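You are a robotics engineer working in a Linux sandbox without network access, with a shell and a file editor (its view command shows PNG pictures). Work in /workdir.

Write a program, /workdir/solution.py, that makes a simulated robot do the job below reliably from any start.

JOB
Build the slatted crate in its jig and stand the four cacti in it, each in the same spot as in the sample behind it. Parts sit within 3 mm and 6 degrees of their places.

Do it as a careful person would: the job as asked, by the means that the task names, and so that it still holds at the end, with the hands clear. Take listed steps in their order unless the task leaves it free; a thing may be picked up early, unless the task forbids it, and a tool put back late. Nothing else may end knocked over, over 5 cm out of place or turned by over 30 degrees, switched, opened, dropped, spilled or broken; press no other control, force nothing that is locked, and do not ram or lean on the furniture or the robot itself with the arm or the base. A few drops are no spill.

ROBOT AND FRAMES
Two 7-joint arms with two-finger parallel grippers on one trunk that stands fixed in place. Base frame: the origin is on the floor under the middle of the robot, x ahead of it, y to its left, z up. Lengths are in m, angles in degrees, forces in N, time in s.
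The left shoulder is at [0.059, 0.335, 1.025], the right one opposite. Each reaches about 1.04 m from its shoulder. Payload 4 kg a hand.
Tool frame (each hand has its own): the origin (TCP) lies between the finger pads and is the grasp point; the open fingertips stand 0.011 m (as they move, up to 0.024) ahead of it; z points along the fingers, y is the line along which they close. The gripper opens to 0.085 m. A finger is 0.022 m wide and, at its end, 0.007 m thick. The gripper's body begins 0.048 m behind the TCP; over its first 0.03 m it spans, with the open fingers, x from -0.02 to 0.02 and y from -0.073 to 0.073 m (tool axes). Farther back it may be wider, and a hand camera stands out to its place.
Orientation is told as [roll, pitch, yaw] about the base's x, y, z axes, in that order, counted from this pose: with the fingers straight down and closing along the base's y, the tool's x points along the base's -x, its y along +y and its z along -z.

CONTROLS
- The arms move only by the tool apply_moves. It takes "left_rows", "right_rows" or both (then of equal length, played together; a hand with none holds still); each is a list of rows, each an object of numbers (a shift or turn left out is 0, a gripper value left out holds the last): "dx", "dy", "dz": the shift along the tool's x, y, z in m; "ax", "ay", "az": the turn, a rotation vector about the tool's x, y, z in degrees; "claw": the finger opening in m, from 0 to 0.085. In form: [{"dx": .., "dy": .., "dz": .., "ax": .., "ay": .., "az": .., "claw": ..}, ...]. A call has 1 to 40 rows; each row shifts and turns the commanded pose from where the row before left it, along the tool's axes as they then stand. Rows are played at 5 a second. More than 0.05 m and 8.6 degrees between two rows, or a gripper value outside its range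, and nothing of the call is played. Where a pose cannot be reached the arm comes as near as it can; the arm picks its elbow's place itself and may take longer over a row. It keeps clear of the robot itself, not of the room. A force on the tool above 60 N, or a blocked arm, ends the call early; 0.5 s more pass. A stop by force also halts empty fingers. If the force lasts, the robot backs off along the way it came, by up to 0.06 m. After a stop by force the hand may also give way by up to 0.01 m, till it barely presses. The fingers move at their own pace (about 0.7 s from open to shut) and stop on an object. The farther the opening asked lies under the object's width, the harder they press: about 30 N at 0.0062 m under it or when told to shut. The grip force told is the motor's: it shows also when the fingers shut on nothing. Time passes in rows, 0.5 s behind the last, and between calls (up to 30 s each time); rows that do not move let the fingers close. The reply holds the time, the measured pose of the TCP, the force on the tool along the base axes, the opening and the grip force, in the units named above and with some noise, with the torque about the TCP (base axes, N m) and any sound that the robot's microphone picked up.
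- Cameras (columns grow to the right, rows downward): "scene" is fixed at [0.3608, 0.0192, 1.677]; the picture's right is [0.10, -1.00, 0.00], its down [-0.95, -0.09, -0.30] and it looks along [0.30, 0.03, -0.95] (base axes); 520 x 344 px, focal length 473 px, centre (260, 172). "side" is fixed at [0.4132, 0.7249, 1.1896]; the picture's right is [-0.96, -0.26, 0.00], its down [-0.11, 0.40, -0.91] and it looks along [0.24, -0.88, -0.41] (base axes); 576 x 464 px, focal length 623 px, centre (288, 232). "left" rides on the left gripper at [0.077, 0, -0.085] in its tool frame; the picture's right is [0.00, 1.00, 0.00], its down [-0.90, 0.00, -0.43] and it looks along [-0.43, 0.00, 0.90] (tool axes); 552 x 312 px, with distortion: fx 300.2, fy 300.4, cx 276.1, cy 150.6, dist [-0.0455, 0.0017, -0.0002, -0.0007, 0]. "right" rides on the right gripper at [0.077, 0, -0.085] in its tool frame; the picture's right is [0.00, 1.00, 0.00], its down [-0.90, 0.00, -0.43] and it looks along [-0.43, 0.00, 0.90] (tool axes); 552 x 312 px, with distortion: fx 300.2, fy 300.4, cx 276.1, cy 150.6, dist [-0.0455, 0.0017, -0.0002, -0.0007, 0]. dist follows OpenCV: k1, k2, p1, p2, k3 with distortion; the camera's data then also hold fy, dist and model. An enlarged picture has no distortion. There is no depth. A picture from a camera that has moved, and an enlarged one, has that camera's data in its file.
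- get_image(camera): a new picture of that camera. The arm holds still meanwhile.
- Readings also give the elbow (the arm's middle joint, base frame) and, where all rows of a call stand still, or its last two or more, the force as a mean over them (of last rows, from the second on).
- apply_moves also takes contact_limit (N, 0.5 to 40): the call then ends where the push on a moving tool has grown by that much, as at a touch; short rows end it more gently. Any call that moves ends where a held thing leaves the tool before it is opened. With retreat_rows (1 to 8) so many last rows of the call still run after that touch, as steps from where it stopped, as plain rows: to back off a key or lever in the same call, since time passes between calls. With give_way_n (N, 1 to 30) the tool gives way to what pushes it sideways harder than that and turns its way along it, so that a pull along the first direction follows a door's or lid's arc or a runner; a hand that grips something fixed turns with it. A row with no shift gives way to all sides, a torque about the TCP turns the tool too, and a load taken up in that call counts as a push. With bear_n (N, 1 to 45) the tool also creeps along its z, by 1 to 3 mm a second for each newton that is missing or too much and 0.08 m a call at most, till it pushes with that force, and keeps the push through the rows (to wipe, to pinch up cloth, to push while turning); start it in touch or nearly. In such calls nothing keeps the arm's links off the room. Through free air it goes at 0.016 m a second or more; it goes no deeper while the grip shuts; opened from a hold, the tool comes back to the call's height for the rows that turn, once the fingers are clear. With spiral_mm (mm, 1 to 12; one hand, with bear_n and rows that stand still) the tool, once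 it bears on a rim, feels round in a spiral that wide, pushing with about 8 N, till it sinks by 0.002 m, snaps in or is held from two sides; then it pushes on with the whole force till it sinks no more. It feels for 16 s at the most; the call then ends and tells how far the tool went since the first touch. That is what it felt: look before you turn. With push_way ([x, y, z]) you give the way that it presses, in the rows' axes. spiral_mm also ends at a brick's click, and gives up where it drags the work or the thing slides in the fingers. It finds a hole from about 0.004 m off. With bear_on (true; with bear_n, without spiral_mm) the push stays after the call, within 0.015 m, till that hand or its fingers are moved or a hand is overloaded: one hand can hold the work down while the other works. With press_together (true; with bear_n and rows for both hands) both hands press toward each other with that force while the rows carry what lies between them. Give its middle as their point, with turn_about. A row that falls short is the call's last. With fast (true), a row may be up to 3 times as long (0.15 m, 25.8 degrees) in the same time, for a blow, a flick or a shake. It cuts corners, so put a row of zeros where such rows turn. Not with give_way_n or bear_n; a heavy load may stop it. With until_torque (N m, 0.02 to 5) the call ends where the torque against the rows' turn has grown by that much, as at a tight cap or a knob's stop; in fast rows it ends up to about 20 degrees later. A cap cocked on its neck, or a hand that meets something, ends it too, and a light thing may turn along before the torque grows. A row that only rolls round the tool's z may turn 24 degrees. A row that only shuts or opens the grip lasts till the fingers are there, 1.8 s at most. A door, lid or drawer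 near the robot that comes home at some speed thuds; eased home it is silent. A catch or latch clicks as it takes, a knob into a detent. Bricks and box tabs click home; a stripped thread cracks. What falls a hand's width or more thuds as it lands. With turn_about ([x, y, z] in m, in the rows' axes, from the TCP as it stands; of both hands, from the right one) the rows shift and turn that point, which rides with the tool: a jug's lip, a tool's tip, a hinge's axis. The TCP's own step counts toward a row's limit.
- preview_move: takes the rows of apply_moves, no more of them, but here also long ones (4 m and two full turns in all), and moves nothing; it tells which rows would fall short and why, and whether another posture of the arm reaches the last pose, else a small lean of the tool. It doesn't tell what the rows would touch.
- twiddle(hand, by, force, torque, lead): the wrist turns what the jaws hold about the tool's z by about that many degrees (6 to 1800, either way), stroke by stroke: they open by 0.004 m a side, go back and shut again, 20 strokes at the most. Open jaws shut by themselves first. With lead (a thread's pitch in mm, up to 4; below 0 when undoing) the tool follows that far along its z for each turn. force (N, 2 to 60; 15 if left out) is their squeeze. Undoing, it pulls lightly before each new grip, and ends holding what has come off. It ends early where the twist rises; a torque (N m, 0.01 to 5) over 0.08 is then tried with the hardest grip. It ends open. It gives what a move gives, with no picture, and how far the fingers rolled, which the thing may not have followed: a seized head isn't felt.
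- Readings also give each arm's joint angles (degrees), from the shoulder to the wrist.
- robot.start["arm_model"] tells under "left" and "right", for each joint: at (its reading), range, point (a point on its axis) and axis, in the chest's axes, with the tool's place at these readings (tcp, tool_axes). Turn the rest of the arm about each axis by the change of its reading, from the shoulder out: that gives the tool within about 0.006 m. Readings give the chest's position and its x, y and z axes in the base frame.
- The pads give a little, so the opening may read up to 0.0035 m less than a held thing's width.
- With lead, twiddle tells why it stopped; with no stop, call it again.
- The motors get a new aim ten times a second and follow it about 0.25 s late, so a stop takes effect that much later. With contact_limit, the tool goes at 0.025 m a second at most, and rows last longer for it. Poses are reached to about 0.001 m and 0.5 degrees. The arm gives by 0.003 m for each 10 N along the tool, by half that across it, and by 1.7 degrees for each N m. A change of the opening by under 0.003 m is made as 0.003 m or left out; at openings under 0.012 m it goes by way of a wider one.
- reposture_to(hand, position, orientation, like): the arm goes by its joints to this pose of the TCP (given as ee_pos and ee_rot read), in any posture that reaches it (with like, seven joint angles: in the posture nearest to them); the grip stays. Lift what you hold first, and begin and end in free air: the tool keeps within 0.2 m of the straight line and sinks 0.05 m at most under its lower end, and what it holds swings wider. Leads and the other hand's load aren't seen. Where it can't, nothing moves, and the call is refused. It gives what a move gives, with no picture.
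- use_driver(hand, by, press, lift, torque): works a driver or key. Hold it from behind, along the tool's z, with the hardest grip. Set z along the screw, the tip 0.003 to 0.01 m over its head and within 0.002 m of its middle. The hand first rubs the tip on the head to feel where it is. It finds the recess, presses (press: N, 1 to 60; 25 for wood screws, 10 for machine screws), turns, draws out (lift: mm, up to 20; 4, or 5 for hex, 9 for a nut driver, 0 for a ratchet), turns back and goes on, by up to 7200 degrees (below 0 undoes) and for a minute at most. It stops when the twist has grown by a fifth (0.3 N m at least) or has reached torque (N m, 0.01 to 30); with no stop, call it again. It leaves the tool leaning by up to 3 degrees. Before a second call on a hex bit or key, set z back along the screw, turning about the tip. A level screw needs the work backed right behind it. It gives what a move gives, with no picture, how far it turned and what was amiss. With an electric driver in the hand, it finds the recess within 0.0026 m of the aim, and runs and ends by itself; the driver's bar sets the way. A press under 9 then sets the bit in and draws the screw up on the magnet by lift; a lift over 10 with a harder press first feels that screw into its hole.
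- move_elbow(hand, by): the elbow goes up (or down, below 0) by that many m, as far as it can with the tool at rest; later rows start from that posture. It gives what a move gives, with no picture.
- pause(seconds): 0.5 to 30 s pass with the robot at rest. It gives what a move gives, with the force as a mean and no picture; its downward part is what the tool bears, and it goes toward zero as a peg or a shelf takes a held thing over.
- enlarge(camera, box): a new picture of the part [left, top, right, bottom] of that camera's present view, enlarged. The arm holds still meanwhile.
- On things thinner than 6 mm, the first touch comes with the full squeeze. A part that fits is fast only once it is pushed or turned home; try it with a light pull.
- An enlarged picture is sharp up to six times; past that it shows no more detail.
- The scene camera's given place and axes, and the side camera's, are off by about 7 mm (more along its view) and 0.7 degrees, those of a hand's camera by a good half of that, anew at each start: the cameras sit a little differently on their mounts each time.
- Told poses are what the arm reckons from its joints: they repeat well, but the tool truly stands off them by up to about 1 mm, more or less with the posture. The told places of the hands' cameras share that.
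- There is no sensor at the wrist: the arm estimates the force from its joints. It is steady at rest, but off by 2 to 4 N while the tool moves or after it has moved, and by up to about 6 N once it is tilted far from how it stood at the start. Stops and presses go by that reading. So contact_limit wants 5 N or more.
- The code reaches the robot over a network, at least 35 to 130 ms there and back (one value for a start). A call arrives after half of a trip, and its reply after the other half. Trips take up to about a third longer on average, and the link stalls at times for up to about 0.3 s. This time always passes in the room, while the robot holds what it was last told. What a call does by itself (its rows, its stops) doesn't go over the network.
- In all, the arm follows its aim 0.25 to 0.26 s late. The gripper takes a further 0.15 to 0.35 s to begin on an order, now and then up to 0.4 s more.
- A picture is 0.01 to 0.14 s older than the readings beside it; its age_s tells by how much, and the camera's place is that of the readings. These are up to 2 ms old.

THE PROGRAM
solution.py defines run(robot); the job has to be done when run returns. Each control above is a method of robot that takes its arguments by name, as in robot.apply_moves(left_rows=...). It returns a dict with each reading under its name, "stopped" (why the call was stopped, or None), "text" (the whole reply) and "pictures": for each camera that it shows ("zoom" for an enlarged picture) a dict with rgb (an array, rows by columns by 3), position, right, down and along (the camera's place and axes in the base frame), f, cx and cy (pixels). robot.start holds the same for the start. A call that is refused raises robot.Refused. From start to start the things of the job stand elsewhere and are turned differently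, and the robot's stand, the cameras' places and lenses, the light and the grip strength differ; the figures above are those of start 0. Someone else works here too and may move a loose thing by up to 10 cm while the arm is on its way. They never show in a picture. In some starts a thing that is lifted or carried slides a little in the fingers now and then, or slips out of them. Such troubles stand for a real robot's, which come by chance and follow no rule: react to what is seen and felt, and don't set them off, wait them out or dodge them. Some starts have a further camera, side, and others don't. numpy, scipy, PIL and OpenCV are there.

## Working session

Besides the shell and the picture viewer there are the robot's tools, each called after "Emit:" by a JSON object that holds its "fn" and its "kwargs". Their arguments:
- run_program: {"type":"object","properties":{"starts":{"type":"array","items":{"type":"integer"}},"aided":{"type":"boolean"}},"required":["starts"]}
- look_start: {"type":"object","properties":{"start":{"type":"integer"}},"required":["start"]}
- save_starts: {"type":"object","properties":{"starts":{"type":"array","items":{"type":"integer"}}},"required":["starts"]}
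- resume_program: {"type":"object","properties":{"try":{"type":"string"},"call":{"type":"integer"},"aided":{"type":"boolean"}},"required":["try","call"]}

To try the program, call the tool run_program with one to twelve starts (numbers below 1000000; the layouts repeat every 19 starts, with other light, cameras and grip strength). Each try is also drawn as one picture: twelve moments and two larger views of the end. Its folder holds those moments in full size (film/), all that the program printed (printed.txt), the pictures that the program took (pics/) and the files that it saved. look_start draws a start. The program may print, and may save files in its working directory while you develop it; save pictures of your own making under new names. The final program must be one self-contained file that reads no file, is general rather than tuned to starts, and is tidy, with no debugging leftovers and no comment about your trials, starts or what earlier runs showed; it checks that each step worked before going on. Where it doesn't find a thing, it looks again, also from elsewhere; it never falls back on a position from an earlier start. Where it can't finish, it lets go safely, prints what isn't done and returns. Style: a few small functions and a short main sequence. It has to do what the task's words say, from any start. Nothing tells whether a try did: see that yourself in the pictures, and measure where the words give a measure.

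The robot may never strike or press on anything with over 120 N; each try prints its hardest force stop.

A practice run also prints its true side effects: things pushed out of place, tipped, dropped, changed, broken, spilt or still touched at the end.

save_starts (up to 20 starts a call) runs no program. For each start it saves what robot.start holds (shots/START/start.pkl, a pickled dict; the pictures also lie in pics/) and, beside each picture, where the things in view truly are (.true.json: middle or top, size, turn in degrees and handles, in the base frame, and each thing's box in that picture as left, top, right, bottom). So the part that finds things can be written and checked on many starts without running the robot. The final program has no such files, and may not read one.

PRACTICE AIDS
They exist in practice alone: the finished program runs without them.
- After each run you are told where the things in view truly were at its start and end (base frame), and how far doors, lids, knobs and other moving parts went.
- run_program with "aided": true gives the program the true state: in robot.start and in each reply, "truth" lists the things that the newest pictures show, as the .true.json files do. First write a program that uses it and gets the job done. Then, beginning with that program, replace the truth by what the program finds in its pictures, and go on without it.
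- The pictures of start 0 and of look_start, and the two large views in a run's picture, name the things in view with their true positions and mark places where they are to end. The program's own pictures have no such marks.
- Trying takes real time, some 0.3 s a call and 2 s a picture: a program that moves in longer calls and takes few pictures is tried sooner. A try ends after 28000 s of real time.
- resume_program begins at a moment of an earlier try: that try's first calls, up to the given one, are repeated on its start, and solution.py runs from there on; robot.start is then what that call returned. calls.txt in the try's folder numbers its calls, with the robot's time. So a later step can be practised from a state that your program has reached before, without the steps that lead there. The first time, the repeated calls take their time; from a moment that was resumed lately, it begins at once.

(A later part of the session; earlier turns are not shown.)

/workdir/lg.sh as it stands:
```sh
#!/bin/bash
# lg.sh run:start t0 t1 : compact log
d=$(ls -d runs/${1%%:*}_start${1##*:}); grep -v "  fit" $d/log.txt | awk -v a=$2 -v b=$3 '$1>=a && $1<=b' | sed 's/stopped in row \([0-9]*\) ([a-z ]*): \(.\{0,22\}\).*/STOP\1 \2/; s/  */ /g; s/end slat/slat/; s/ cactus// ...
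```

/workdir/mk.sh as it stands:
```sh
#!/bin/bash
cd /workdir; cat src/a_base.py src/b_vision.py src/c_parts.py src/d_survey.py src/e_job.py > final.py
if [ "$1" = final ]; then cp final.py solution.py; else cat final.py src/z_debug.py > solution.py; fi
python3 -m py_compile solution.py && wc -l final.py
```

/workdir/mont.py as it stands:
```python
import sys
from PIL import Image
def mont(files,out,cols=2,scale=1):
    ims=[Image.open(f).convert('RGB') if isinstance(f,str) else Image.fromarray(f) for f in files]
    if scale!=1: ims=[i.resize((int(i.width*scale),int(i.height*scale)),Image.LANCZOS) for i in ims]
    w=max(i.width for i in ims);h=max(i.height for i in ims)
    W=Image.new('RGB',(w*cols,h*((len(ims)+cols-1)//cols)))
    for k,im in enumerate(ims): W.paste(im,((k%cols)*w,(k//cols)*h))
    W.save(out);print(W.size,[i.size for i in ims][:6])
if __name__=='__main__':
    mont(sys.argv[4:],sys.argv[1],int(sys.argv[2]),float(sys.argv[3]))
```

```bash
cd /workdir && sed -n 271,540p src/e_job.py; cat src/z_debug.py
```

```text
                return None
            hand, hold, plan = rescue
            self.hover(hand, part, hold, 40)
            if self.look_over(hand, part) < 4:
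                self.pinch(hand, part, hold, 40)
                self.lift(hand, part, hold, 40)
                self.hand_over(hand, part, plan.grip, meeting(hand, hold, plan.grip, place)[0])
                return plan
        raise Lost(part, "it cannot be made out clearly")

    def hand_over(self, giver, part, grip, pose):
        """Pass the held part to the other hand, at that pose."""
        taker, lying = giver.other, part.pose
        for hand, goal, opening in ((giver, pose @ inv(part.held), None), (taker, pose @ grip.pose, grip.wide)):
            start = hand.over(goal, 70 * (hand is taker))
            if not (hand.travel(hand.hanging(start), opening=opening) and hand.move(start, 20)):
                raise Stuck("the hands cannot be brought together")
        part.pose = giver.pose @ part.held
        try:
            self.pinch(taker, part, grip, 70)
            giver.grip(part.grip.loose)
            taker.load, part.grip, part.held = part, grip, inv(grip.pose)
            giver.move(giver.aim @ frame(z=60), 8)
        finally:
            part.pose = lying
            for hand in (giver, taker) if taker.load else (taker, giver):
                hand.move(hand.hanging(hand.aim), 20)

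    def hover(self, hand, part, grip, rise):
        hand.other.rest()
        hand.go(hand.over(part.pose @ grip.pose, rise), opening=grip.wide)
        if abs(hand.opening - grip.wide) > 3:
            hand.grip(grip.wide)

    def look_over(self, hand, part):
        """Correct a part's pose from the hand above it; gives how far off it was."""
        view = hand.look(part.spheres()[:, :3], 20)
        if part.tilt < 10:
            pose, score = locate([view], part.model, part.pose, part.slack)
        else:
            pivot = frame(*(part.pose @ part.middle)[:3, 3])
            pose, _ = locate([view], part.shape, part.pose, (10, 10, 0, 0, 0, 6), pivot)
            pose, score = locate([view], part.shape, pose, (2, 2, 4, 2, 2, 1), pivot)
        if score < 0.4:
            raise Lost(part, "it is not where it was seen")
        shift, turn = mismatch(pose @ part.middle, part.pose @ part.middle)
        part.pose = pose if part.tilt < 10 else part.resting(pose)
        if part.flat and mismatch(pose, part.slot)[0] < 4:
            part.slot = pose
        return max(shift, turn / 3)

    def pinch(self, hand, part, grip, rise):
        """Come down by touch and shut the fingers on a part; if they catch on something else, a little higher."""
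        goal = part.pose @ grip.pose
        hand.move(hand.over(goal, rise), 5)
        free = hand.feel(goal, 4, 8)
        if free or hand.pose[2, 3] - goal[2, 3] < LANDING * grip.fallen:
            for higher in (0 if free else tuck(grip.wide) - tuck(grip.width), 2):
                if higher:
                    hand.move(raised(hand.aim, higher))
                hand.grip(max(grip.width - SQUEEZE, 0))
                if hand.holds(grip):
                    return
                hand.grip(grip.wide)
        hand.move(hand.over(goal, rise), 8)
        raise Stuck("the fingers did not get hold of it")

    def lift(self, hand, part, grip, rise):
        hand.load, part.grip = part, grip
        part.held = part.squared(inv(hand.pose) @ part.pose)
        hand.move(hand.over(hand.aim, 10), 2.5)
        hand.move(hand.over(part.pose @ grip.pose, rise), 5)

    def ferry(self, hand, part, pose):
        """Carry the held part to a pose, passing over everything on the table."""
        hanging = hand.pose[2, 3] - part.lowest(hand.pose @ part.held)
        hand.go(hand.over(pose @ inv(part.held), 0), OVER_ALL + hanging)

    def let_go(self, hand, part, pose, rise):
        hand.grip(part.grip.loose)
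        part.pose = pose
        hand.move(hand.over(hand.aim, rise), 8)

    def stand(self, hand, part, goal):
        """Set the held part down by touch alone."""
        self.ferry(hand, part, raised(goal, part.rise))
        hand.feel(raised(goal, -3) @ inv(part.held), 3, 6)
        self.let_go(hand, part, goal, part.rise)

    def watch(self, hand, spheres):
        """Bring the other hand's camera to where it sees a thing at this hand's fingers from the side."""
        watcher, body, points = hand.other, hand.spheres(), carry(inv(hand.pose), spheres[:, :3])
        target = spheres[:, :3].mean(axis=0) + [0, 0, 20]

        def cost(pose):
            unseen = struck(hand_boxes(hand.opening), (inv(hand.pose) @ pose @ watcher.camera)[:3, 3], points, 1).mean()
            cramped, sideways = max(75 - clearance([pose], AJAR, body), 0), abs(pose[:3, 0] @ hand.pose[:3, 1])
            return watcher.strain(pose) / 4 + cramped / 10 + 4 * unseen + norm(pose[:3, 3] - target) / 200 - 2 * sideways

        best = min((watcher.aiming(target, distance, yaw * watcher.side, -32)
                    for yaw in (-20, 0, 20, 245, 270, 295, 320) for distance in (340, 390, 450)), key=cost)
        if mismatch(watcher.pose, best)[0] > 30:
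            watcher.travel(best, opening=AJAR)

    def sight(self, hand, spheres, walls=True):
        """A picture of a part in the crate, set right by floor and walls, and how far off those seemed to stand."""
        view = hand.look(np.r_[spheres[:, :3], carry(self.crate, lattice([-48, 48], [-62, 62], [0, 59]))], 10)
        bodies = [spheres] + [part.spheres() for part in self.parts if part.done]
        marks = FLOOR_EDGES[view.clear_of(bodies, carry(self.crate, FLOOR_EDGES[:, 0]))]
        if walls and all(side.done for side in self.sides):
            marks = np.r_[marks, WALL_EDGES[view.clear_of([spheres], carry(self.crate, WALL_EDGES[:, 0]))]]
        offset = locate([view], wooden(marks), self.crate, (4, 4, 0.1, 0.1, 0.1, 1.5))[0] @ inv(self.crate)
        view.pose = inv(offset) @ view.pose
        view.screens += [(inv(self.crate) @ view.pose, WALL_BOXES)] * walls
        return view, offset

    def measure(self, hand, part):
        """See from both hands how the part lies in one; gives how far the crate seems to stand off from it."""
        spheres = shifted(hand.pose @ part.held, part.bulk)
        self.watch(hand, spheres)
        (own, offset), (other, _) = self.sight(hand, spheres), self.sight(hand.other, spheres)
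        holder = inv(offset) @ hand.pose
        pivot = frame(*carry(holder, [(0, 0, 10)])[0], yaw=angles(holder)[2])
        pose, score = fit_held([own, other], part, holder @ part.squared(part.held), pivot)
        if score < 0.25:
            raise Stuck("it cannot be seen in the hand")
        part.held = inv(holder) @ pose
        return offset

    def dip(self, hand, part, seat):
        """Dip a slat into its grooves and look again: one that catches turns in the fingers, too lightly to be felt."""
        before, free = part.held, hand.feel(raised(seat, part.entry - 14), 3, 7)
        hand.move(raised(seat, part.entry), 4)
        self.measure(hand, part)
        return free and part.apart(before, part.held) < 4

    def lower(self, hand, part, seats):
        """Lower the hand by touch toward each in turn of some poses that may seat its part; True once one does."""
        for seat in seats:
            hand.move(raised(seat, part.clear), 4)
            if isinstance(part, Slat) and not self.dip(hand, part, seat):
                break
            hand.feel(raised(seat, 3), 4, 7)
            if hand.pose[2, 3] - seat[2, 3] < part.leeway + 1.8:
                hand.feel(raised(seat, -6), 1.5, 7)
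            if hand.pose[2, 3] - seat[2, 3] < part.leeway:
                return True
            if hand.pose[2, 3] - seat[2, 3] < part.clear - 6:
                hand.move(raised(hand.aim, 8), 2)
                break
        hand.move(raised(seat, part.entry), 4)
        return False

    def insert(self, hand, part, goal):
        """Line the held part up by sight and lower it into its seat, a little more aside at each new try."""
        self.ferry(hand, part, raised(goal, part.entry))
        part.pose, asides = goal, itertools.cycle(ASIDES)
        for _ in range(16):
            before = part.held
            offset = self.measure(hand, part)
            if isinstance(part, Cactus):
                goal = goal @ frame(yaw=angles(inv(before) @ part.held)[2])
            seat = offset @ goal @ inv(part.held)
            if hand.stretch(seat) > REACH or clearance([seat], part.grip.loose, self.obstacles([part])) < 0.5:
                raise Stuck("it has turned too far in the fingers")
            if part.apart(before, part.held) >= 4:
                hand.travel(raised(seat, part.entry), hand.pose[2, 3])
            elif self.lower(hand, part, (next(asides) @ seat for _ in range(part.pokes))):
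                return self.let_go(hand, part, goal, part.entry)
        raise Stuck("it will not go in")

    def judge(self, views, part):
        """Settle from some views whether a part sits in its seat."""
        pose, score = locate(views, part.model, part.pose, part.settle, part.pose @ part.foot)
        off = inv(self.crate @ part.seat @ part.foot) @ pose @ part.foot
        part.done = score > 0.3 and norm(off[:3, 3] / part.tolerance) < 1 and off[2, 2] > np.cos(np.radians(6))
        if score <= 0.3:
            raise Lost(part, "it cannot be seen in its seat")
        part.pose = pose

    def lean(self, views, side):
        upright = self.crate @ side.seat
        pose, _ = locate(views, side.model, upright, (1, 0.5, 0.5, 7, 0, 0.5), upright @ side.foot)
        return abs(angles(inv(upright) @ pose)[0])

    def inspect(self, hand, part):
        """See from both hands whether a part has stayed in its seat; a side that leans is stood upright."""
        planted = isinstance(part, Cactus)
        views = [self.sight(camera, part.spheres(), planted)[0] for camera in (hand, hand.other)]
        self.judge(views, part)
        for side in self.sides * 2:
            if side.done and not planted and self.lean(views, side) > 1.4 and self.straighten(side):
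                views = [self.sight(camera, side.spheres(), walls=False)[0] for camera in self.hands]

    def review(self):
        """Look at the finished crate from both sides, for a cactus that a later one has put out of place."""
        cacti = [part for part in self.parts if isinstance(part, Cactus)]
        self.overlook(*self.crate[:2, 3])
        views = [self.sight(hand, np.concatenate([cactus.spheres() for cactus in cacti]))[0] for hand in self.hands]
        for cactus in cacti:
            with contextlib.suppress(Lost):
                self.judge(views, cactus)

    def straighten(self, side):
        """Stand a side upright by shutting the fingers on it where it belongs; False if no hand can get at it."""
        side.pose = upright = self.crate @ side.seat
        grips = [grip._replace(wide=24) for grip in side.grips]
        plan = best_plan(self.hands, side, grips, [(upright, 0.0)], self.obstacles([side]))
        if plan:
            self.hover(plan.hand, side, plan.grip, side.rise)
            side.pose, side.grip = self.sight(plan.hand, side.spheres(), walls=False)[1] @ upright, plan.grip
            self.pinch(plan.hand, side, plan.grip, side.rise)
            self.let_go(plan.hand, side, upright, side.rise)
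            self.watch(plan.hand, side.spheres())
        return plan is not None

    def put_back(self):
        """Set down whatever is held: as it lay, or where it can stand. A wooden part levels itself as it lands."""
        for hand in self.hands:
            part = hand.load
            if part:
                if part.flat and not part.grip.fallen:
                    part.held = inv(part.grip.pose)
                goals = [(part.pose, 0.0)] if part.grip.fallen else self.parking(part) or self.seats(part)
                self.stand(hand, part, min(goals, key=lambda goal: hand.strain(goal[0] @ inv(part.held)))[0])

    def go_at(self, part):
        """The next thing to do toward seating a part."""
        if part.pose is None:
            raise Lost(part, "it has not been found")
        plan = self.fetch(part, self.seats(part)) if part.tilt < 55 else None
        if plan is None and part.tilt > 20:
            plan = self.rescue(part)
        if plan is None:
            return self.clear_the_way(part)
        self.insert(plan.hand, part, plan.goal)
        self.inspect(plan.hand, part)

    def install(self, part):
        """Go at a part until it is seen to sit in its place."""
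        for _ in range(12):
            try:
                self.put_back()
                self.go_at(part)
            except Stuck as reason:
                print(f"{part.name}: {reason}")
                if isinstance(reason, Lost):
                    self.search(reason.part)
            if part.done:
                return
        raise Stuck(f"the {part.name} could not be put in its place")


def run(robot):
    job = Job(robot)
    try:
        job.survey()
        for part in job.parts:
            job.install(part)
        job.review()
        for cactus in job.loose_cacti():
            job.install(cactus)
    except (Stuck, robot.Refused) as reason:
        left = ", ".join(part.name for part in job.parts if not part.done) or "the whole job"
        print(f"Stopped, as {reason}. Not done: {left}.")
    for step in (job.put_back, *(hand.rest for hand in job.hands)):
        with contextlib.suppress(Stuck, robot.Refused):
            step()


# ======== debug wrapper (not part of the final file)
import pickle, time, traceback, os
_log = open('log.txt', 'w'); _n = [0]; _truth = {}; _t = [0.0]; _pic = [0]
np.set_printoptions(precision=1, suppress=True, linewidth=200)
def LOG(*a):
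    print('%5.0f' % _t[0], *a, file=_log); _log.flush()
def _six(p): return np.r_[p[:3, 3], angles(p)]
class _Robot:
    def __init__(s, r): s.r = r; s.start = r.start; s.Refused = r.Refused; s.calls = 0; s.note(r.start)
    def note(s, o):
        if 'time' in o: _t[0] = o['time']
        if 'truth' in o:
            _truth['now'] = o['truth']
            for x in o['truth']:
                if 'cactus' in x['name']:
                    c = 1000 * np.array(x['centre']); old = _truth.get(x['name']); _truth[x['name']] = c
                    if old is not None and norm(old - c) > 4 and x['foot_top_z'][0] < 0.735: LOG('MOVED', x['name'], old, c, 'tilt', x['tilt'])
    def __getattr__(s, name):
        def call(**k):
            try: o = getattr(s.r, name)(**k)
            except Exception as e:
                LOG('REFUSED', name, str(e)[:300]); raise
            s.calls += 1; s.note(o); _pic[0] = s.calls
            if name not in ('enlarge', 'pause'):
                h = 'left' if 'left_rows' in k or k.get('hand') == 'left' else 'right'
                head = ' | '.join(l for l in o['text'].split('\n') if l.strip() and not l.startswith(('time', 'left_', 'right_', 'chest', 'left joints', 'right joints')))
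                if name != 'apply_moves' or o['stopped'] or 'contact_limit' in k or 'claw' in k[h + '_rows'][0] and 'dx' not in k[h + '_rows'][0] or len(head) > 60:
                    LOG('  #%d' % s.calls, name[:5], h[0], k.get('contact_limit', ''), (1000 * np.array(o[h + '_ee_pos'])), 'F', o[h + '_wrist_force'], 'w %.1f' % (1000 * o[h + '_gripper_width']), 'g', o[h + '_grasp_force'], o['stopped'] or '', head[:400], o[h + '_joint angles'] if 'reach' in head else '')
            return o
        return call
_View = View.__init__
def _vi(s, *a):
    _View(s, *a); s.id = _pic[0]; s._hands = a[2]
View.__init__ = _vi
def _dump(v): return dict(id=v.id, told=v.told, pose=v.pose.copy(), f=v.f, centre=v.centre, free=np.packbits(v.free), hands=v._hands)
_rec = []; _extra = []
_locate = locate
def locate(views, model, guess, spread, pivot=None):
    t = time.time(); pose, score = _locate(views, model, guess, spread, pivot)
    import sys
    f = sys._getframe(1); who = f.f_code.co_name
    if who == '<listcomp>' and f.f_back.f_code.co_name != 'fit_cactus': f = f.f_back; who = f.f_code.co_name
    if who == 'fit_held': who = 'measure'
    if who not in ('fit_cactus', 'calibrate', 'fit_fallen') and f.f_back.f_code.co_name != 'fit_cactus':
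        part = f.f_locals.get('part'); part = f.f_locals.get('side', part); isp = part is not None and model in (part.model, part.outline, part.shape)
        pv = guess if pivot is None else pivot
        extra = ''
        if isp and 'now' in _truth:
            mid = carry(pose, [(0, 0, 0)])[0]; key = part.name.split()[0] if 'cactus' in part.name else part.name
            c = [x for x in _truth['now'] if key in x['name'] and 'dresser' not in x['name']]
            if c:
                x = min(c, key=lambda x: norm(1000 * np.array(x['centre'][:2]) - mid[:2]))
                extra = 'true %s top %.0f yaw %s tilt %s' % (1000 * np.array(x['centre']), 1000 * x['foot_top_z'][1], x['yaw'], x['tilt'])
        LOG('  L%d' % len(_rec), who[:7], [v.id for v in views], part.name if isp else 'marks', 'd', _six(inv(pv) @ pose @ inv(guess) @ pv), '%.2f' % score, _six(pose) if isp else '', extra)
        _rec.append(dict(views=[_dump(v) for v in views], guess=guess, pose=pose, spread=spread, pivot=pivot, name=part.name if isp else 'marks',
                         traces=[(tr[0].id, tr[0].pixels(carry(pose, tr[2])).astype('f4')) for tr in traced(views, model, pose)], truth=_truth.get('now')))
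    return pose, score
_fit = fit_cactus; _fits = []
def fit_cactus(views, kind, spot, w):
    name = [k for k in KINDS if KINDS[k] is kind][0]
    r = _fit(views, kind, spot, w); r[1] > 0.4 and LOG('  fit', [v.id for v in views], spot[:2], name, _six(r[0])[[0, 1, 5]], '%.2f' % r[1])
    _fits.append(dict(views=[_dump(v) for v in views], spot=spot, name=name, truth=_truth.get('now'))); return r
_best = best_plan
def best_plan(hands, part, *a, **k):
    t = time.time(); p = _best(hands, part, *a, **k)
    LOG('plan', part.name, *(('%.1f' % p.cost, p.hand.name, p.hand.turn_of(part.pose @ p.grip.pose), p.hand.turn_of(p.goal @ p.grip.pose), p.grip.width, p.goal[:3, 3]) if p else [None]), '%.1fs' % (time.time() - t)); return p
_resc = best_rescue
def best_rescue(hands, part, goals, spheres, fixtures, place):
    t = time.time(); r = _resc(hands, part, goals, spheres, fixtures, place)
    if r:
        m = meeting(r[0], r[1], r[2].grip, place)[0]
        LOG('rescue', r[0].name, 'w', r[1].width, _six(part.pose @ r[1].pose), 'meet', _six(m @ r[1].pose), _six(m @ r[2].grip.pose), '%.1fs' % (time.time() - t))
    else: LOG('rescue None')
    return r
_ff = fit_fallen
def fit_fallen(views, part, spot):
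    p, s = _ff(views, part, spot); LOG('fallen', [v.id for v in views], part.name, spot, None if p is None else _six(p), '%.2f' % s)
    _extra.append(dict(name=part.name, spot=spot, pose=p, views=[_dump(v) for v in views], truth=_truth.get('now'))); return p, s
def _wrap(name):
    f = globals()[name]
    def g(*a):
        r = f(*a); LOG(name, *[(_six(x) if getattr(x, 'shape', 0) == (4, 4) else x) for x in (r if isinstance(r, tuple) else [r])]); return r
    globals()[name] = g
for _k in ('find_fixture', 'find_sample', 'best_order', 'calibrate'): _wrap(_k)
_print = print
def print(*a, **k):
    _print(*a, **k)
    if 'file' not in k: LOG('PRINT', *a)
import copy
_states = {}
def _bare(r): return {k: v for k, v in r.items() if k not in ('pictures', 'truth')}
def _state(job):
    hs = []
    for h in job.hands:
        lens = copy.copy(h.lens); lens.rgb = lens.shades = lens.colours = lens.free = None; lens.white = lens.white.astype('u1') * 0
        hs.append(dict(name=h.name, reading=_bare(h.reading), side=h.side, aim=h.aim, shoulder=h.shoulder, mount=h.mount, camera=h.camera, lens=dict(lens.__dict__)))
    return dict(hands=hs, start=_bare(job.hands[0].robot.start), crate=job.crate, sample=job.sample,
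                parts=[(type(p).__name__, p.name, p.pose, p.seat, p.done) for p in job.parts], fixtures=job.fixtures)
_go_at = Job.go_at
def _go(s, part):
    if 'views' not in _states: _states['views'] = pickle.dumps([(cv2.imencode('.jpg', v.rgb.astype('u1'), [1, 97])[1].tobytes(), _dump(v)) for v in s.first_views])
    n = s.hands[0].robot.calls; _states[n] = pickle.dumps(_state(s)); LOG('state', n, part.name)
    return _go_at(s, part)
Job.go_at = _go
def _restore(robot, blob):
    st = pickle.loads(blob); job = Job.__new__(Job); robot.start = st['start']; robot.calls = _CALL; job.hands = []
    for d in st['hands']:
        h = Hand.__new__(Hand); h.__dict__.update(d); h.robot = robot; h.load = None
        h.lens = View.__new__(View); h.lens.__dict__.update(d['lens']); job.hands.append(h)
    job.hands = tuple(job.hands); job.hands[0].other, job.hands[1].other = job.hands[::-1]
    job.crate, job.sample, job.views, job.parts, job.fixtures = st['crate'], st['sample'], [], [], st.get('fixtures'); job.first_views = []
    for jpg, v in pickle.loads(_VIEWS) if '_VIEWS' in globals() else []:
        t = v['told']; job.first_views.append(View(dict(rgb=cv2.imdecode(np.frombuffer(jpg, 'u1'), 1), right=t[:3, 0], down=t[:3, 1], along=t[:3, 2], position=t[:3, 3] / 1000, f=v['f'], cx=v['centre'][0] + .5, cy=v['centre'][1] + .5), inv(t) @ v['pose'], v['hands']))
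    job.views = job.first_views
    for cls, name, pose, seat, done in st['parts']:
        p = Cactus(name.split()[0], seat) if cls == 'Cactus' else globals()[cls](name, pose, seat)
        p.pose, p.done = pose, done; job.parts.append(p)
    if job.fixtures is None:
        y = job.crate[1, 3]; job.fixtures = [shifted(job.crate, JIG_BULK), shifted(frame(683, y + 185, TABLE), SLAT_RACK_BULK), shifted(frame(752, y - 195, TABLE), SIDE_RACK_BULK)]
    return job
_run = run
def run(robot):
    t = time.time()
    try: _run(_Robot(robot))
    except Exception:
        LOG(traceback.format_exc()); raise
    finally:
        pickle.dump(dict(rec=_rec, fits=_fits, states=_states, extra=_extra), open('rec.pkl', 'wb')); LOG('real time %.0f' % (time.time() - t))
_end = _run
def _run(robot):
    _end(robot)
    seen = {}
    for r in _rec:
        for x in r['truth'] or []:
            if 'side' in x['name'] or 'floor' in x['name']: seen[(x['name'], x['centre'][0] > 0.68 and 'side' in x['name'])] = x
    LOG('END', [(x['name'][-5:], x['centre'], x['tilt']) for x in seen.values()])
```

Emit:
{"fn": "run_program", "kwargs": {"starts": [27,110,33,37], "aided": true}}

```text
start 27: the program ran to its end; ended at 889 s after 584 calls; force stops 0; side effects: none; picture: runs/039_start27/film.png
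truly, at the start (base frame, m): slatted crate side middle [0.727, -0.185, 0.769], turned -90.0 degrees; slatted crate side middle [0.775, -0.185, 0.769], turned -90.0 degrees; eared end slat middle [0.626, 0.231, 0.744], turned -90.0 degrees; eared end slat middle [0.626, 0.195, 0.744], turned -90.0 degrees; eared end slat middle [0.626, 0.159, 0.744], turned -90.0 degrees; eared end slat middle [0.74, 0.231, 0.744], turned -90.0 degrees; eared end slat middle [0.74, 0.195, 0.744], turned -90.0 degrees; eared end slat middle [0.74, 0.159, 0.744], turned -90.0 degrees; big potted barrel cactus middle [0.635, -0.131, 0.76], turned -179.0 degrees; big potted cluster cactus middle [0.617, 0.127, 0.77], turned -68.0 degrees; big potted saguaro cactus middle [0.533, 0.009, 0.777], turned 163.0 degrees; big potted column cactus middle [0.572, -0.192, 0.772], turned 77.0 degrees; dresser cornice middle [0.537, 0.4, 0.739], turned -90.0 degrees; dresser shelf middle [0.601, 0.385, 0.748], turned -90.0 degrees; dresser shelf middle [0.659, 0.385, 0.748], turned -90.0 degrees; plate rack middle [0.74, 0.385, 0.787], turned -90.0 degrees
truly, at the end (base frame, m): slatted crate side middle [0.635, 0.01, 0.773], turned 90.0 degrees; slatted crate side middle [0.723, 0.01, 0.773], turned -90.0 degrees; eared end slat middle [0.626, 0.231, 0.744], turned -90.0 degrees; eared end slat middle [0.679, -0.048, 0.776], turned -90.0 degrees; eared end slat middle [0.679, -0.048, 0.757], turned -90.0 degrees; eared end slat middle [0.74, 0.231, 0.744], turned -90.0 degrees; eared end slat middle [0.735, 0.209, 0.74], turned 90.0 degrees; eared end slat middle [0.679, 0.068, 0.758], turned -90.0 degrees; big potted barrel cactus middle [0.635, -0.131, 0.76], turned -179.0 degrees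; big potted cluster cactus middle [0.543, -0.091, 0.77], turned -63.0 degrees; big potted saguaro cactus middle [0.533, 0.009, 0.777], turned 163.0 degrees; big potted column cactus middle [0.572, -0.192, 0.772], turned 77.0 degrees; dresser cornice middle [0.537, 0.4, 0.739], turned -90.0 degrees; dresser shelf middle [0.601, 0.385, 0.748], turned -90.0 degrees; dresser shelf middle [0.659, 0.385, 0.748], turned -90.0 degrees; plate rack middle [0.74, 0.385, 0.787], turned -90.0 degrees
end slat: it slipped out of the fingers
end slat: the fingers did not get hold of it
end slat: the fingers did not get hold of it
end slat: the fingers did not get hold of it
end slat: the fingers did not get hold of it
end slat: the fingers did not get hold of it
end slat: the fingers did not get hold of it
end slat: the fingers did not get hold of it
end slat: the fingers did not get hold of it
end slat: the fingers did not get hold of it
end slat: the fingers did not get hold of it
end slat: the fingers did not get hold of it
Stopped, as the end slat could not be put in its place. Not done: end slat, end slat, end slat, barrel cactus, column cactus, cluster cactus, saguaro cactus.

start 110: the program ran to its end; ended at 415 s after 282 calls; force stops 0; side effects: none; picture: runs/039_start110/film.png
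truly, at the start (base frame, m): slatted crate side middle [0.726, -0.185, 0.769], turned -90.0 degrees; slatted crate side middle [0.774, -0.185, 0.769], turned -90.0 degrees; eared end slat middle [0.626, 0.231, 0.744], turned -90.0 degrees; eared end slat middle [0.626, 0.195, 0.744], turned -90.0 degrees; eared end slat middle [0.626, 0.159, 0.744], turned -90.0 degrees; eared end slat middle [0.74, 0.231, 0.744], turned -90.0 degrees; eared end slat middle [0.74, 0.195, 0.744], turned -90.0 degrees; eared end slat middle [0.74, 0.159, 0.744], turned -90.0 degrees; big potted barrel cactus middle [0.928, -0.159, 0.76], turned -101.0 degrees; big potted cluster cactus middle [0.513, 0.076, 0.77], turned -86.0 degrees; big potted saguaro cactus middle [0.623, -0.14, 0.777], turned 108.0 degrees; big potted column cactus middle [0.749, -0.29, 0.772], turned 38.0 degrees; dresser cornice middle [0.537, 0.4, 0.739], turned -90.0 degrees; dresser shelf middle [0.601, 0.385, 0.748], turned -90.0 degrees; dresser shelf middle [0.659, 0.385, 0.748], turned -90.0 degrees; plate rack middle [0.74, 0.385, 0.787], turned -90.0 degrees
truly, at the end (base frame, m): slatted crate side middle [0.634, 0.01, 0.773], turned 90.0 degrees; slatted crate side middle [0.72, 0.017, 0.782], turned -90.0 degrees; eared end slat middle [0.626, 0.231, 0.744], turned -90.0 degrees; eared end slat middle [0.626, 0.195, 0.744], turned -90.0 degrees; eared end slat middle [0.626, 0.159, 0.744], turned -90.0 degrees; eared end slat middle [0.74, 0.231, 0.744], turned -90.0 degrees; eared end slat middle [0.74, 0.195, 0.744], turned -90.0 degrees; eared end slat middle [0.74, 0.159, 0.744], turned -90.0 degrees; big potted barrel cactus middle [0.928, -0.159, 0.76], turned -101.0 degrees; big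 potted cluster cactus middle [0.513, 0.076, 0.77], turned -86.0 degrees; big potted saguaro cactus middle [0.623, -0.14, 0.777], turned 108.0 degrees; big potted column cactus middle [0.749, -0.29, 0.772], turned 38.0 degrees; dresser cornice middle [0.537, 0.4, 0.739], turned -90.0 degrees; dresser shelf middle [0.601, 0.385, 0.748], turned -90.0 degrees; dresser shelf middle [0.659, 0.385, 0.748], turned -90.0 degrees; plate rack middle [0.74, 0.385, 0.787], turned -90.0 degrees
side: it slipped out of the fingers
side: it is not where it was seen
side: there is no room to take it
side: there is no room to take it
side: there is no room to take it
side: there is no room to take it
side: there is no room to take it
side: there is no room to take it
side: there is no room to take it
side: there is no room to take it
side: there is no room to take it
side: there is no room to take it
Stopped, as the side could not be put in its place. Not done: side, end slat, end slat, end slat, end slat, end slat, end slat, barrel cactus, column cactus, cluster cactus, saguaro cactus.

start 33: the program ran to its end; ended at 1058 s after 619 calls; force stops 0; side effects: none; picture: runs/039_start33/film.png
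truly, at the start (base frame, m): slatted crate side middle [0.726, -0.185, 0.769], turned -90.0 degrees; slatted crate side middle [0.774, -0.185, 0.769], turned -90.0 degrees; eared end slat middle [0.626, 0.231, 0.744], turned -90.0 degrees; eared end slat middle [0.626, 0.195, 0.744], turned -90.0 degrees; eared end slat middle [0.626, 0.159, 0.744], turned -90.0 degrees; eared end slat middle [0.74, 0.231, 0.744], turned -90.0 degrees; eared end slat middle [0.74, 0.195, 0.744], turned -90.0 degrees; eared end slat middle [0.74, 0.159, 0.744], turned -90.0 degrees; big potted barrel cactus middle [0.683, -0.199, 0.76], turned -130.0 degrees; big potted cluster cactus middle [0.687, -0.108, 0.77], turned 166.0 degrees; big potted saguaro cactus middle [0.765, -0.073, 0.777], turned -170.0 degrees; big potted column cactus middle [0.555, 0.095, 0.772], turned 87.0 degrees; crate floor middle [0.678, 0.01, 0.742], turned -90.0 degrees; dresser shelf middle [0.601, 0.385, 0.748], turned -90.0 degrees; dresser cornice middle [0.537, 0.4, 0.739], turned -90.0 degrees; dresser shelf middle [0.659, 0.385, 0.748], turned -90.0 degrees
truly, at the end (base frame, m): slatted crate side middle [0.635, 0.01, 0.773], turned 90.0 degrees; slatted crate side middle [0.723, 0.01, 0.773], turned -90.0 degrees; eared end slat middle [0.679, -0.048, 0.795], turned -90.0 degrees; eared end slat middle [0.679, -0.048, 0.776], turned -90.0 degrees; eared end slat middle [0.679, -0.048, 0.757], turned -90.0 degrees; eared end slat middle [0.679, 0.068, 0.795], turned -90.0 degrees; eared end slat middle [0.679, 0.068, 0.776], turned -90.0 degrees; eared end slat middle [0.679, 0.068, 0.757], turned -90.0 degrees; big potted barrel cactus middle [0.66, 0.033, 0.769], turned -116.0 degrees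; big potted cluster cactus middle [0.661, -0.013, 0.779], turned 174.0 degrees; big potted saguaro cactus middle [0.696, 0.034, 0.786], turned -179.0 degrees; big potted column cactus middle [0.695, -0.013, 0.781], turned 113.0 degrees; dresser cornice middle [0.537, 0.4, 0.739], turned -90.0 degrees; dresser shelf middle [0.601, 0.385, 0.748], turned -90.0 degrees; dresser shelf middle [0.659, 0.385, 0.748], turned -90.0 degrees; plate rack middle [0.74, 0.385, 0.787], turned -90.0 degrees

start 37: the program ran to its end; ended at 1055 s after 634 calls; force stops 0; side effects: none; picture: runs/039_start37/film.png
truly, at the start (base frame, m): slatted crate side middle [0.727, -0.185, 0.769], turned -90.0 degrees; slatted crate side middle [0.775, -0.185, 0.769], turned -90.0 degrees; eared end slat middle [0.626, 0.231, 0.744], turned -90.0 degrees; eared end slat middle [0.626, 0.195, 0.744], turned -90.0 degrees; eared end slat middle [0.626, 0.159, 0.744], turned -90.0 degrees; eared end slat middle [0.74, 0.231, 0.744], turned -90.0 degrees; eared end slat middle [0.74, 0.195, 0.744], turned -90.0 degrees; eared end slat middle [0.74, 0.159, 0.744], turned -90.0 degrees; big potted barrel cactus middle [0.592, -0.002, 0.76], turned 48.0 degrees; big potted cluster cactus middle [0.536, 0.066, 0.77], turned -166.0 degrees; big potted saguaro cactus middle [0.564, -0.233, 0.777], turned 81.0 degrees; big potted column cactus middle [0.679, -0.159, 0.772], turned 120.0 degrees; dresser cornice middle [0.537, 0.4, 0.739], turned -90.0 degrees; dresser shelf middle [0.601, 0.385, 0.748], turned -90.0 degrees; dresser shelf middle [0.659, 0.385, 0.748], turned -90.0 degrees; plate rack middle [0.74, 0.385, 0.787], turned -90.0 degrees
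truly, at the end (base frame, m): slatted crate side middle [0.635, 0.01, 0.773], turned 90.0 degrees; slatted crate side middle [0.723, 0.01, 0.773], turned -90.0 degrees; eared end slat middle [0.679, -0.049, 0.795], turned -90.0 degrees; eared end slat middle [0.679, -0.049, 0.776], turned -90.0 degrees; eared end slat middle [0.679, -0.049, 0.757], turned -90.0 degrees; eared end slat middle [0.679, 0.067, 0.795], turned -90.0 degrees; eared end slat middle [0.679, 0.067, 0.776], turned -90.0 degrees; eared end slat middle [0.678, 0.067, 0.757], turned -90.0 degrees; big potted barrel cactus middle [0.661, 0.032, 0.769], turned 50.0 degrees; big potted cluster cactus middle [0.661, -0.014, 0.779], turned 175.0 degrees; big potted saguaro cactus middle [0.697, 0.032, 0.786], turned 3.0 degrees; big potted column cactus middle [0.697, -0.014, 0.781], turned 112.0 degrees; dresser cornice middle [0.537, 0.4, 0.739], turned -90.0 degrees; dresser shelf middle [0.601, 0.385, 0.748], turned -90.0 degrees; dresser shelf middle [0.659, 0.385, 0.748], turned -90.0 degrees; plate rack middle [0.74, 0.385, 0.787], turned -90.0 degrees
```

```bash
cd /workdir && cat lg2.py | head -40; grep -n "PRINT\|fallen\|rescue\|MOVED" runs/039_start27/log.txt | cut -c1-220 | head -60
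```

```text
# compact log with only the best of each group of measure fits
import sys,re,subprocess
out=subprocess.run(['./lg.sh']+sys.argv[1:4]+['L[0-9]* sight\\|lean'],capture_output=True,text=True).stdout.split('\n'); buf=[]
def flush():
    if buf: print(re.sub(r' measure \[\d+, \d+\]',' m%d'%len(buf),max(buf,key=lambda l:float(l.split('] ')[2].split()[0])))); buf.clear()
for l in out:
    if ' measure ' in l:
        if buf and buf[0].split('] ')[0].split('[')[1]!=l.split('] ')[0].split('[')[1]: flush()
        buf.append(l)
    else: flush(); print(l.replace('the force on the tool',''))
81:  409 MOVED big potted cluster cactus [542. -91. 821.] [543. -91. 770.] tilt 1
200:  715 PRINT end slat: it slipped out of the fingers
210:  743 PRINT end slat: the fingers did not get hold of it
219:  756 PRINT end slat: the fingers did not get hold of it
228:  770 PRINT end slat: the fingers did not get hold of it
237:  784 PRINT end slat: the fingers did not get hold of it
246:  798 PRINT end slat: the fingers did not get hold of it
255:  812 PRINT end slat: the fingers did not get hold of it
264:  826 PRINT end slat: the fingers did not get hold of it
273:  839 PRINT end slat: the fingers did not get hold of it
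282:  853 PRINT end slat: the fingers did not get hold of it
291:  867 PRINT end slat: the fingers did not get hold of it
300:  881 PRINT end slat: the fingers did not get hold of it
301:  881 PRINT Stopped, as the end slat could not be put in its place. Not done: end slat, end slat, end slat, barrel cactus, column cactus, cluster cactus, saguaro cactus.
```

```bash
cd /workdir && tail -60 runs/039_start110/log.txt | cut -c1-260
```

```text
  319   L15 look_ov [212] side d [ 2.1  6.8 -0.   0.  -0.  -0. ] 0.14 [ 787.4 -187.1  803.3    0.    -0.   -90.1] true [720.  17. 782.] top 816 yaw -90.0 tilt 0
  319 PRINT side: it is not where it was seen
  354 fallen [240, 242] side [742.   27.7 757.3] [734.6  18.8 804.8  -9.5  -6.5 -93.2] 0.54
  367 fallen [250, 252] side [755.7  74.8 736.5] [714.7  42.3 743.7  75.   -0.1 -89.9] 0.28
  380 fallen [260, 262] side [755.5 104.8 733.4] [728.1  90.9 745.  -63.2 -12.8  98.1] 0.17
  394 fallen [270, 272] side [746.5  38.6 728.5] [724.   -6.2 723.4  89.7  39.5 -64.4] 0.21
  404 fallen [276, 278] side [735.   54.1 760.6] [712.6   7.6 749.9  76.4  19.1 -76.8] 0.38
  404 state 278 side
  404 plan side None 0.0s
  404 plan side None 0.0s
  404 plan side None 0.0s
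  404 PRINT side: there is no room to take it
  404 state 278 side
  404 plan side None 0.0s
  404 plan side None 0.0s
  404 plan side None 0.0s
  404 PRINT side: there is no room to take it
  404 state 278 side
  404 plan side None 0.0s
  404 plan side None 0.0s
  404 plan side None 0.0s
  404 PRINT side: there is no room to take it
  404 state 278 side
  404 plan side None 0.0s
  404 plan side None 0.0s
  404 plan side None 0.0s
  404 PRINT side: there is no room to take it
  404 state 278 side
  404 plan side None 0.0s
  404 plan side None 0.0s
  404 plan side None 0.0s
  404 PRINT side: there is no room to take it
  404 state 278 side
  404 plan side None 0.0s
  404 plan side None 0.0s
  404 plan side None 0.0s
  404 PRINT side: there is no room to take it
  404 state 278 side
  404 plan side None 0.0s
  404 plan side None 0.0s
  404 plan side None 0.0s
  404 PRINT side: there is no room to take it
  404 state 278 side
  404 plan side None 0.0s
  404 plan side None 0.0s
  404 plan side None 0.0s
  404 PRINT side: there is no room to take it
  404 state 278 side
  404 plan side None 0.0s
  404 plan side None 0.0s
  404 plan side None 0.0s
  404 PRINT side: there is no room to take it
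  404 state 278 side
  404 plan side None 0.0s
  404 plan side None 0.0s
  404 plan side None 0.0s
  404 PRINT side: there is no room to take it
  404 PRINT Stopped, as the side could not be put in its place. Not done: side, end slat, end slat, end slat, end slat, end slat, end slat, barrel cactus, column cactus, cluster cactus, saguaro cactus.
  415 END [(' side', [0.72, 0.017, 0.782], 0), ('floor', [0.678, 0.01, 0.742], 0), (' side', [0.634, 0.01, 0.773], 0)]
  415 real time 337
```

```bash
cd /workdir && sed -n 185,222p runs/039_start27/log.txt | cut -c1-260; echo ------; grep -n "" runs/039_start110/log.txt | sed -n 30,75p | cut -c1-260
```

```text
  678   #436 apply l 7 [680.1 -47.5 803.8] F [-0.4, 1.2, 0.4] w 2.7 g 24.9   
  681   #437 apply l 7 [680.1 -48.  800.6] F [-1.0, 0.5, 0.6] w 2.7 g 24.2 stopped in row 8 (left hand): the force on the tool changed by as much as was asked; the commanded pose now lies on the row's line, as far along as the tool got stopped in row 8 (left h
  682   #438 apply l  [680.1 -48.  799.7] F [-0.9, 0.6, -0.1] w 12.9 g 0.1   
  685   L106 sight [441] marks d [ 0.9 -0.5 -0.  -0.   0.  -0.1] 0.98  
  686   L107 sight [443] marks d [ 1.3  0.8  0.   0.  -0.   0. ] 0.93  
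  686   L108 judge [441, 443] end slat d [ 0.3 -0.3 -0.9  0.  -0.1 -0.2] 0.70 [677.9 -47.5 775.5   0.   -0.1  -0.1] true [679. -48. 776.] top 786 yaw -90.0 tilt 0
  686   L109 lean [441, 443] side d [ 0.2  0.  -0.1 -0.2 -0.   0.1] 0.57 [626.7  10.9 806.8  -0.2  -0.   90.2] true [635.  10. 773.] top 807 yaw 90.0 tilt 0
  686   L110 lean [441, 443] side d [ 0.2 -0.  -0.4 -0.1 -0.  -0.1] 0.84 [728.2  10.7 806.5  -0.1   0.  -90. ] true [723.  10. 773.] top 807 yaw -90.0 tilt 0
  686   L111 lean [441, 443] side d [ 0.2  0.  -0.1 -0.2 -0.   0.1] 0.57 [626.7  10.9 806.8  -0.2  -0.   90.2] true [635.  10. 773.] top 807 yaw 90.0 tilt 0
  686   L112 lean [441, 443] side d [ 0.2 -0.  -0.4 -0.1 -0.  -0.1] 0.84 [728.2  10.7 806.5  -0.1   0.  -90. ] true [723.  10. 773.] top 807 yaw -90.0 tilt 0
  686 state 443 end slat
  686 plan end slat 0.0 left [  0.    6.  180.2] [ -0.    6.  180.1] 3 [677.4  68.8 776.4] 0.0s
  704   L113 look_ov [450] end slat d [-0.6 -0.4  0.4 -0.   0.1 -0.2] 0.99 [740.4 195.2 744.9  -0.    0.1  -0. ] true [740. 195. 744.] top 754 yaw -90.0 tilt 0
  708   #452 apply l 8 [739.9 195.4 768.6] F [-0.6, 1.2, 1.4] w 12.9 g 0.1   
  709   #453 apply l  [739.9 195.4 768.8] F [-0.6, 1.2, 1.6] w 2.7 g 24.7   
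  715 PRINT end slat: it slipped out of the fingers
  715 state 456 end slat
  715 plan end slat 0.0 left [  0.    5.9 180. ] [ -0.    6.  180.1] 3 [677.4  68.8 776.4] 0.0s
  715   #457 apply l  [740.2 195.2 898.9] F [-1.2, 0.6, -0.1] w 0.0 g 23.7 stopped in row 1 (left hand): the held thing left the tool; the commanded pose is now the measured one stopped in row 1 (left hand): the held thing left the tool; the commanded pose is 
  731   L114 look_ov [464] end slat d [ 1.1 -4.1  0.1 -0.  -0.   0.1] 0.76 [741.5 191.  745.   -0.    0.1   0.1] true [735. 208. 740.] top 746 yaw 90.0 tilt 118
  735   #466 apply l 8 [741.4 190.7 769.1] F [0.5, 0.0, 1.7] w 13.9 g 0.0   
  736   #467 apply l  [741.5 190.7 769.1] F [0.5, 0.0, 1.8] w 0.0 g 24.0   
  738   #468 apply l  [741.5 190.7 769.1] F [0.5, 0.0, 1.7] w 13.9 g 0.0   
  740   #470 apply l  [741.6 190.6 771.5] F [0.3, -0.3, -0.1] w 0.0 g 24.2   
  741   #471 apply l  [741.6 190.6 771.5] F [0.3, -0.3, -0.1] w 13.9 g 0.2   
  743 PRINT end slat: the fingers did not get hold of it
  743 state 472 end slat
  743 plan end slat 0.0 left [  0.    5.9 180.1] [ -0.    6.  180.1] 3 [677.4  68.8 776.4] 0.1s
  745   L115 look_ov [475] end slat d [-0.1 -0.5  0.1  0.  -0.  -0.2] 0.79 [741.4 190.6 745.1  -0.    0.1  -0.2] true [735. 208. 740.] top 746 yaw 90.0 tilt 117
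  748   #477 apply l 8 [741.3 190.8 769.1] F [0.8, 0.5, 1.2] w 13.9 g 0.0   
  750   #478 apply l  [741.3 190.8 769.1] F [0.8, 0.5, 1.2] w 0.0 g 23.9   
  751   #479 apply l  [741.3 190.8 769.1] F [0.8, 0.5, 1.2] w 13.9 g 0.1   
  754   #481 apply l  [741.3 190.7 770.2] F [0.5, 0.2, -0.5] w 0.0 g 23.9   
  755   #482 apply l  [741.3 190.8 770.2] F [0.5, 0.1, -0.5] w 13.9 g 0.1   
  756 PRINT end slat: the fingers did not get hold of it
  756 state 483 end slat
  756 plan end slat 0.0 left [  0.    5.9 179.8] [ -0.    6.  180.1] 3 [677.4  68.8 776.4] 0.1s
  758   L116 look_ov [486] end slat d [ 0.5  0.   0.1  0.  -0.   0. ] 0.79 [741.8 190.6 745.2  -0.    0.1  -0.1] true [735. 208. 740.] top 746 yaw 90.0 tilt 117
------
30:  273   L8 measure [182, 184] side d [-1.9  0.2  0.5 -0.  -6.8 -0. ] 0.53 [627.    9.4 835.4   0.1   4.1  90.1] true [634.  10. 801.] top 835 yaw 90.0 tilt 0
31:  276   #186 apply r 7 [627.1  10.2 813.6] F [-0.5, 0.0, -0.1] w 2.8 g 34.7   
32:  279   #187 apply r 7 [627.6  10.6 809.8] F [-1.1, -0.4, 0.1] w 2.8 g 35.0 stopped in row 8 (right hand): the force on the tool changed by as much as was asked; the commanded pose now lies on the row's line, as far along as the tool got stopped in row 8 (r
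33:  280   #188 apply r  [627.6  10.6 809.7] F [-1.0, -0.3, -0.1] w 12.9 g 0.1   
34:  283   L9 sight [191] marks d [ 0.4 -0.7  0.   0.  -0.  -0.3] 0.95  
35:  284   L10 sight [193] marks d [ 0.8  1.3  0.   0.  -0.   0. ] 0.96  
36:  284   L11 judge [191, 193] side d [-0.3 -0.1 -0.7  0.2  0.2  0.1] 0.81 [627.1  10.1 806.2   0.2   0.2  90.1] true [634.  10. 773.] top 807 yaw 90.0 tilt 0
37:  284   L12 lean [191, 193] side d [-0.2 -0.1 -0.5  0.2  0.   0.2] 0.81 [627.   10.1 806.3   0.2   0.   90.2] true [634.  10. 773.] top 807 yaw 90.0 tilt 0
38:  284   L13 lean [191, 193] side d [-0.2 -0.1 -0.5  0.2  0.   0.2] 0.81 [627.   10.1 806.3   0.2   0.   90.2] true [634.  10. 773.] top 807 yaw 90.0 tilt 0
39:  284 state 193 side
40:  284 plan side 5.1 right [  0.   30.  -90.1] [  0.  30. -90.] 3 [727.9  10.3 806.8] 0.0s
41:  299   L14 look_ov [200] side d [ 1.3 -0.8  0.3  0.   0.   0. ] 0.99 [ 780.6 -185.   803.3    0.     0.   -90.1] true [ 774. -185.  769.] top 803 yaw -90.0 tilt 0
42:  303   #202 apply r 8 [ 780.2 -191.9  803.2] F [0.1, 0.2, 0.2] w 12.9 g 0.0   
43:  304   #203 apply r  [ 780.5 -191.9  803.2] F [0.6, 0.3, 0.2] w 2.8 g 35.8   
44:  312   #207 apply r  [726.9   3.5 932.8] F [0.5, -0.1, -1.0] w 0.0 g 32.1 stopped in row 8 (right hand): the held thing left the tool; the commanded pose is now the measured one heard: thud | stopped in row 8 (right hand): the held thing left the tool; the
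45:  312 PRINT side: it slipped out of the fingers
46:  312 state 207 side
47:  312 plan side 5.0 right [  0.   30.  -90.1] [  0.  30. -90.] 3 [727.9  10.3 806.8] 0.0s
48:  319   L15 look_ov [212] side d [ 2.1  6.8 -0.   0.  -0.  -0. ] 0.14 [ 787.4 -187.1  803.3    0.    -0.   -90.1] true [720.  17. 782.] top 816 yaw -90.0 tilt 0
49:  319 PRINT side: it is not where it was seen
50:  354 fallen [240, 242] side [742.   27.7 757.3] [734.6  18.8 804.8  -9.5  -6.5 -93.2] 0.54
51:  367 fallen [250, 252] side [755.7  74.8 736.5] [714.7  42.3 743.7  75.   -0.1 -89.9] 0.28
52:  380 fallen [260, 262] side [755.5 104.8 733.4] [728.1  90.9 745.  -63.2 -12.8  98.1] 0.17
53:  394 fallen [270, 272] side [746.5  38.6 728.5] [724.   -6.2 723.4  89.7  39.5 -64.4] 0.21
54:  404 fallen [276, 278] side [735.   54.1 760.6] [712.6   7.6 749.9  76.4  19.1 -76.8] 0.38
55:  404 state 278 side
56:  404 plan side None 0.0s
57:  404 plan side None 0.0s
58:  404 plan side None 0.0s
59:  404 PRINT side: there is no room to take it
60:  404 state 278 side
61:  404 plan side None 0.0s
62:  404 plan side None 0.0s
63:  404 plan side None 0.0s
64:  404 PRINT side: there is no room to take it
65:  404 state 278 side
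66:  404 plan side None 0.0s
67:  404 plan side None 0.0s
68:  404 plan side None 0.0s
69:  404 PRINT side: there is no room to take it
70:  404 state 278 side
71:  404 plan side None 0.0s
72:  404 plan side None 0.0s
73:  404 plan side None 0.0s
74:  404 PRINT side: there is no room to take it
75:  404 state 278 side
```

```bash
cd /workdir && cat show.py; cat mkt.sh; ls tests; cat lg.sh
```

```text
import sys,pickle,glob,cv2,numpy as np
from PIL import Image
from mont import mont
d=glob.glob('runs/'+sys.argv[1].replace(':','*_start')+('' if ':' in sys.argv[1] else '*'))[0];R=pickle.load(open(d+'/rec.pkl','rb'))['rec']
k=float(sys.argv[2]);cols=int(sys.argv[3]);ims=[]
Z=__import__("zoomidx").zooms(d)
def pic(i):
    im=np.array(Image.open(Z[i]).convert('RGB'));return cv2.resize(im,None,fx=k,fy=k,interpolation=cv2.INTER_CUBIC)
for a in sys.argv[4:]:
    if a[0]=='p': ims.append(pic(int(a[1:])));continue
    ids=[int(x) for x in a.split('+')]
    for v in R[ids[0]]['views']:
        im=pic(v['id'])
        for n,j in enumerate(ids):
          for i,px in R[j]['traces']:
            if i==v['id']:
                for u,w in(px+.5)*k-.5: cv2.circle(im,(int(u*8),int(w*8)),5,[(255,0,0),(0,80,255),(0,80,255)][n],-1,cv2.LINE_AA,3)
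        ims.append(im)
mont(ims,'v/a.png',cols,1)
#!/bin/bash
# mkt.sh test.py [run:start call] : solution = final + debug + test (with a saved state)
cd /workdir; ./mk.sh >/dev/null
if [ -n "$2" ]; then python3 - "$2" "$3" >> solution.py <<'P'
import sys,glob,pickle,base64,zlib
d=glob.glob('runs/'+sys.argv[1].replace(':','*_start'))[0]; S=pickle.load(open(d+'/rec.pkl','rb'))['states']
print('_AT = 0'); print('_CALL =', sys.argv[2])
print('import base64, zlib\n_STATE = zlib.decompress(base64.b64decode(%r))'%base64.b64encode(zlib.compress(S[int(sys.argv[2])])))
if 'views' in S: print('_VIEWS = base64.b64decode(%r)'%base64.b64encode(S['views']))
P
fi
cat $1 >> solution.py; python3 -m py_compile solution.py && echo ok
drops.py
hook.py
post.py
rest.py
settle.py
spiral.py
survey.py
t.py
#!/bin/bash
# lg.sh run:start t0 t1 : compact log
d=$(ls -d runs/${1%%:*}_start${1##*:}); grep -v "  fit" $d/log.txt | awk -v a=$2 -v b=$3 '$1>=a && $1<=b' | sed 's/stopped in row \([0-9]*\) ([a-z ]*): \(.\{0,22\}\).*/STOP\1 \2/; s/  */ /g; s/end slat/slat/; s/ cactus//; s/-0\. /0 /g; s/\b0\. /0 /g; s/\[ /[/g; s/ apply//' | cut -c1-170 | grep -v "${4:-L[0-9]* sight}"
```

```bash
cd /workdir && python3 show.py 039:27 1.5 1 114 && cp v/a.png v/b.png && python3 show.py 039:110 1.2 2 p240 p242 p276 p278
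```

```text
(828, 472) [(828, 472)]
(1324, 756) [(662, 378), (662, 378), (662, 378), (662, 378)]
```

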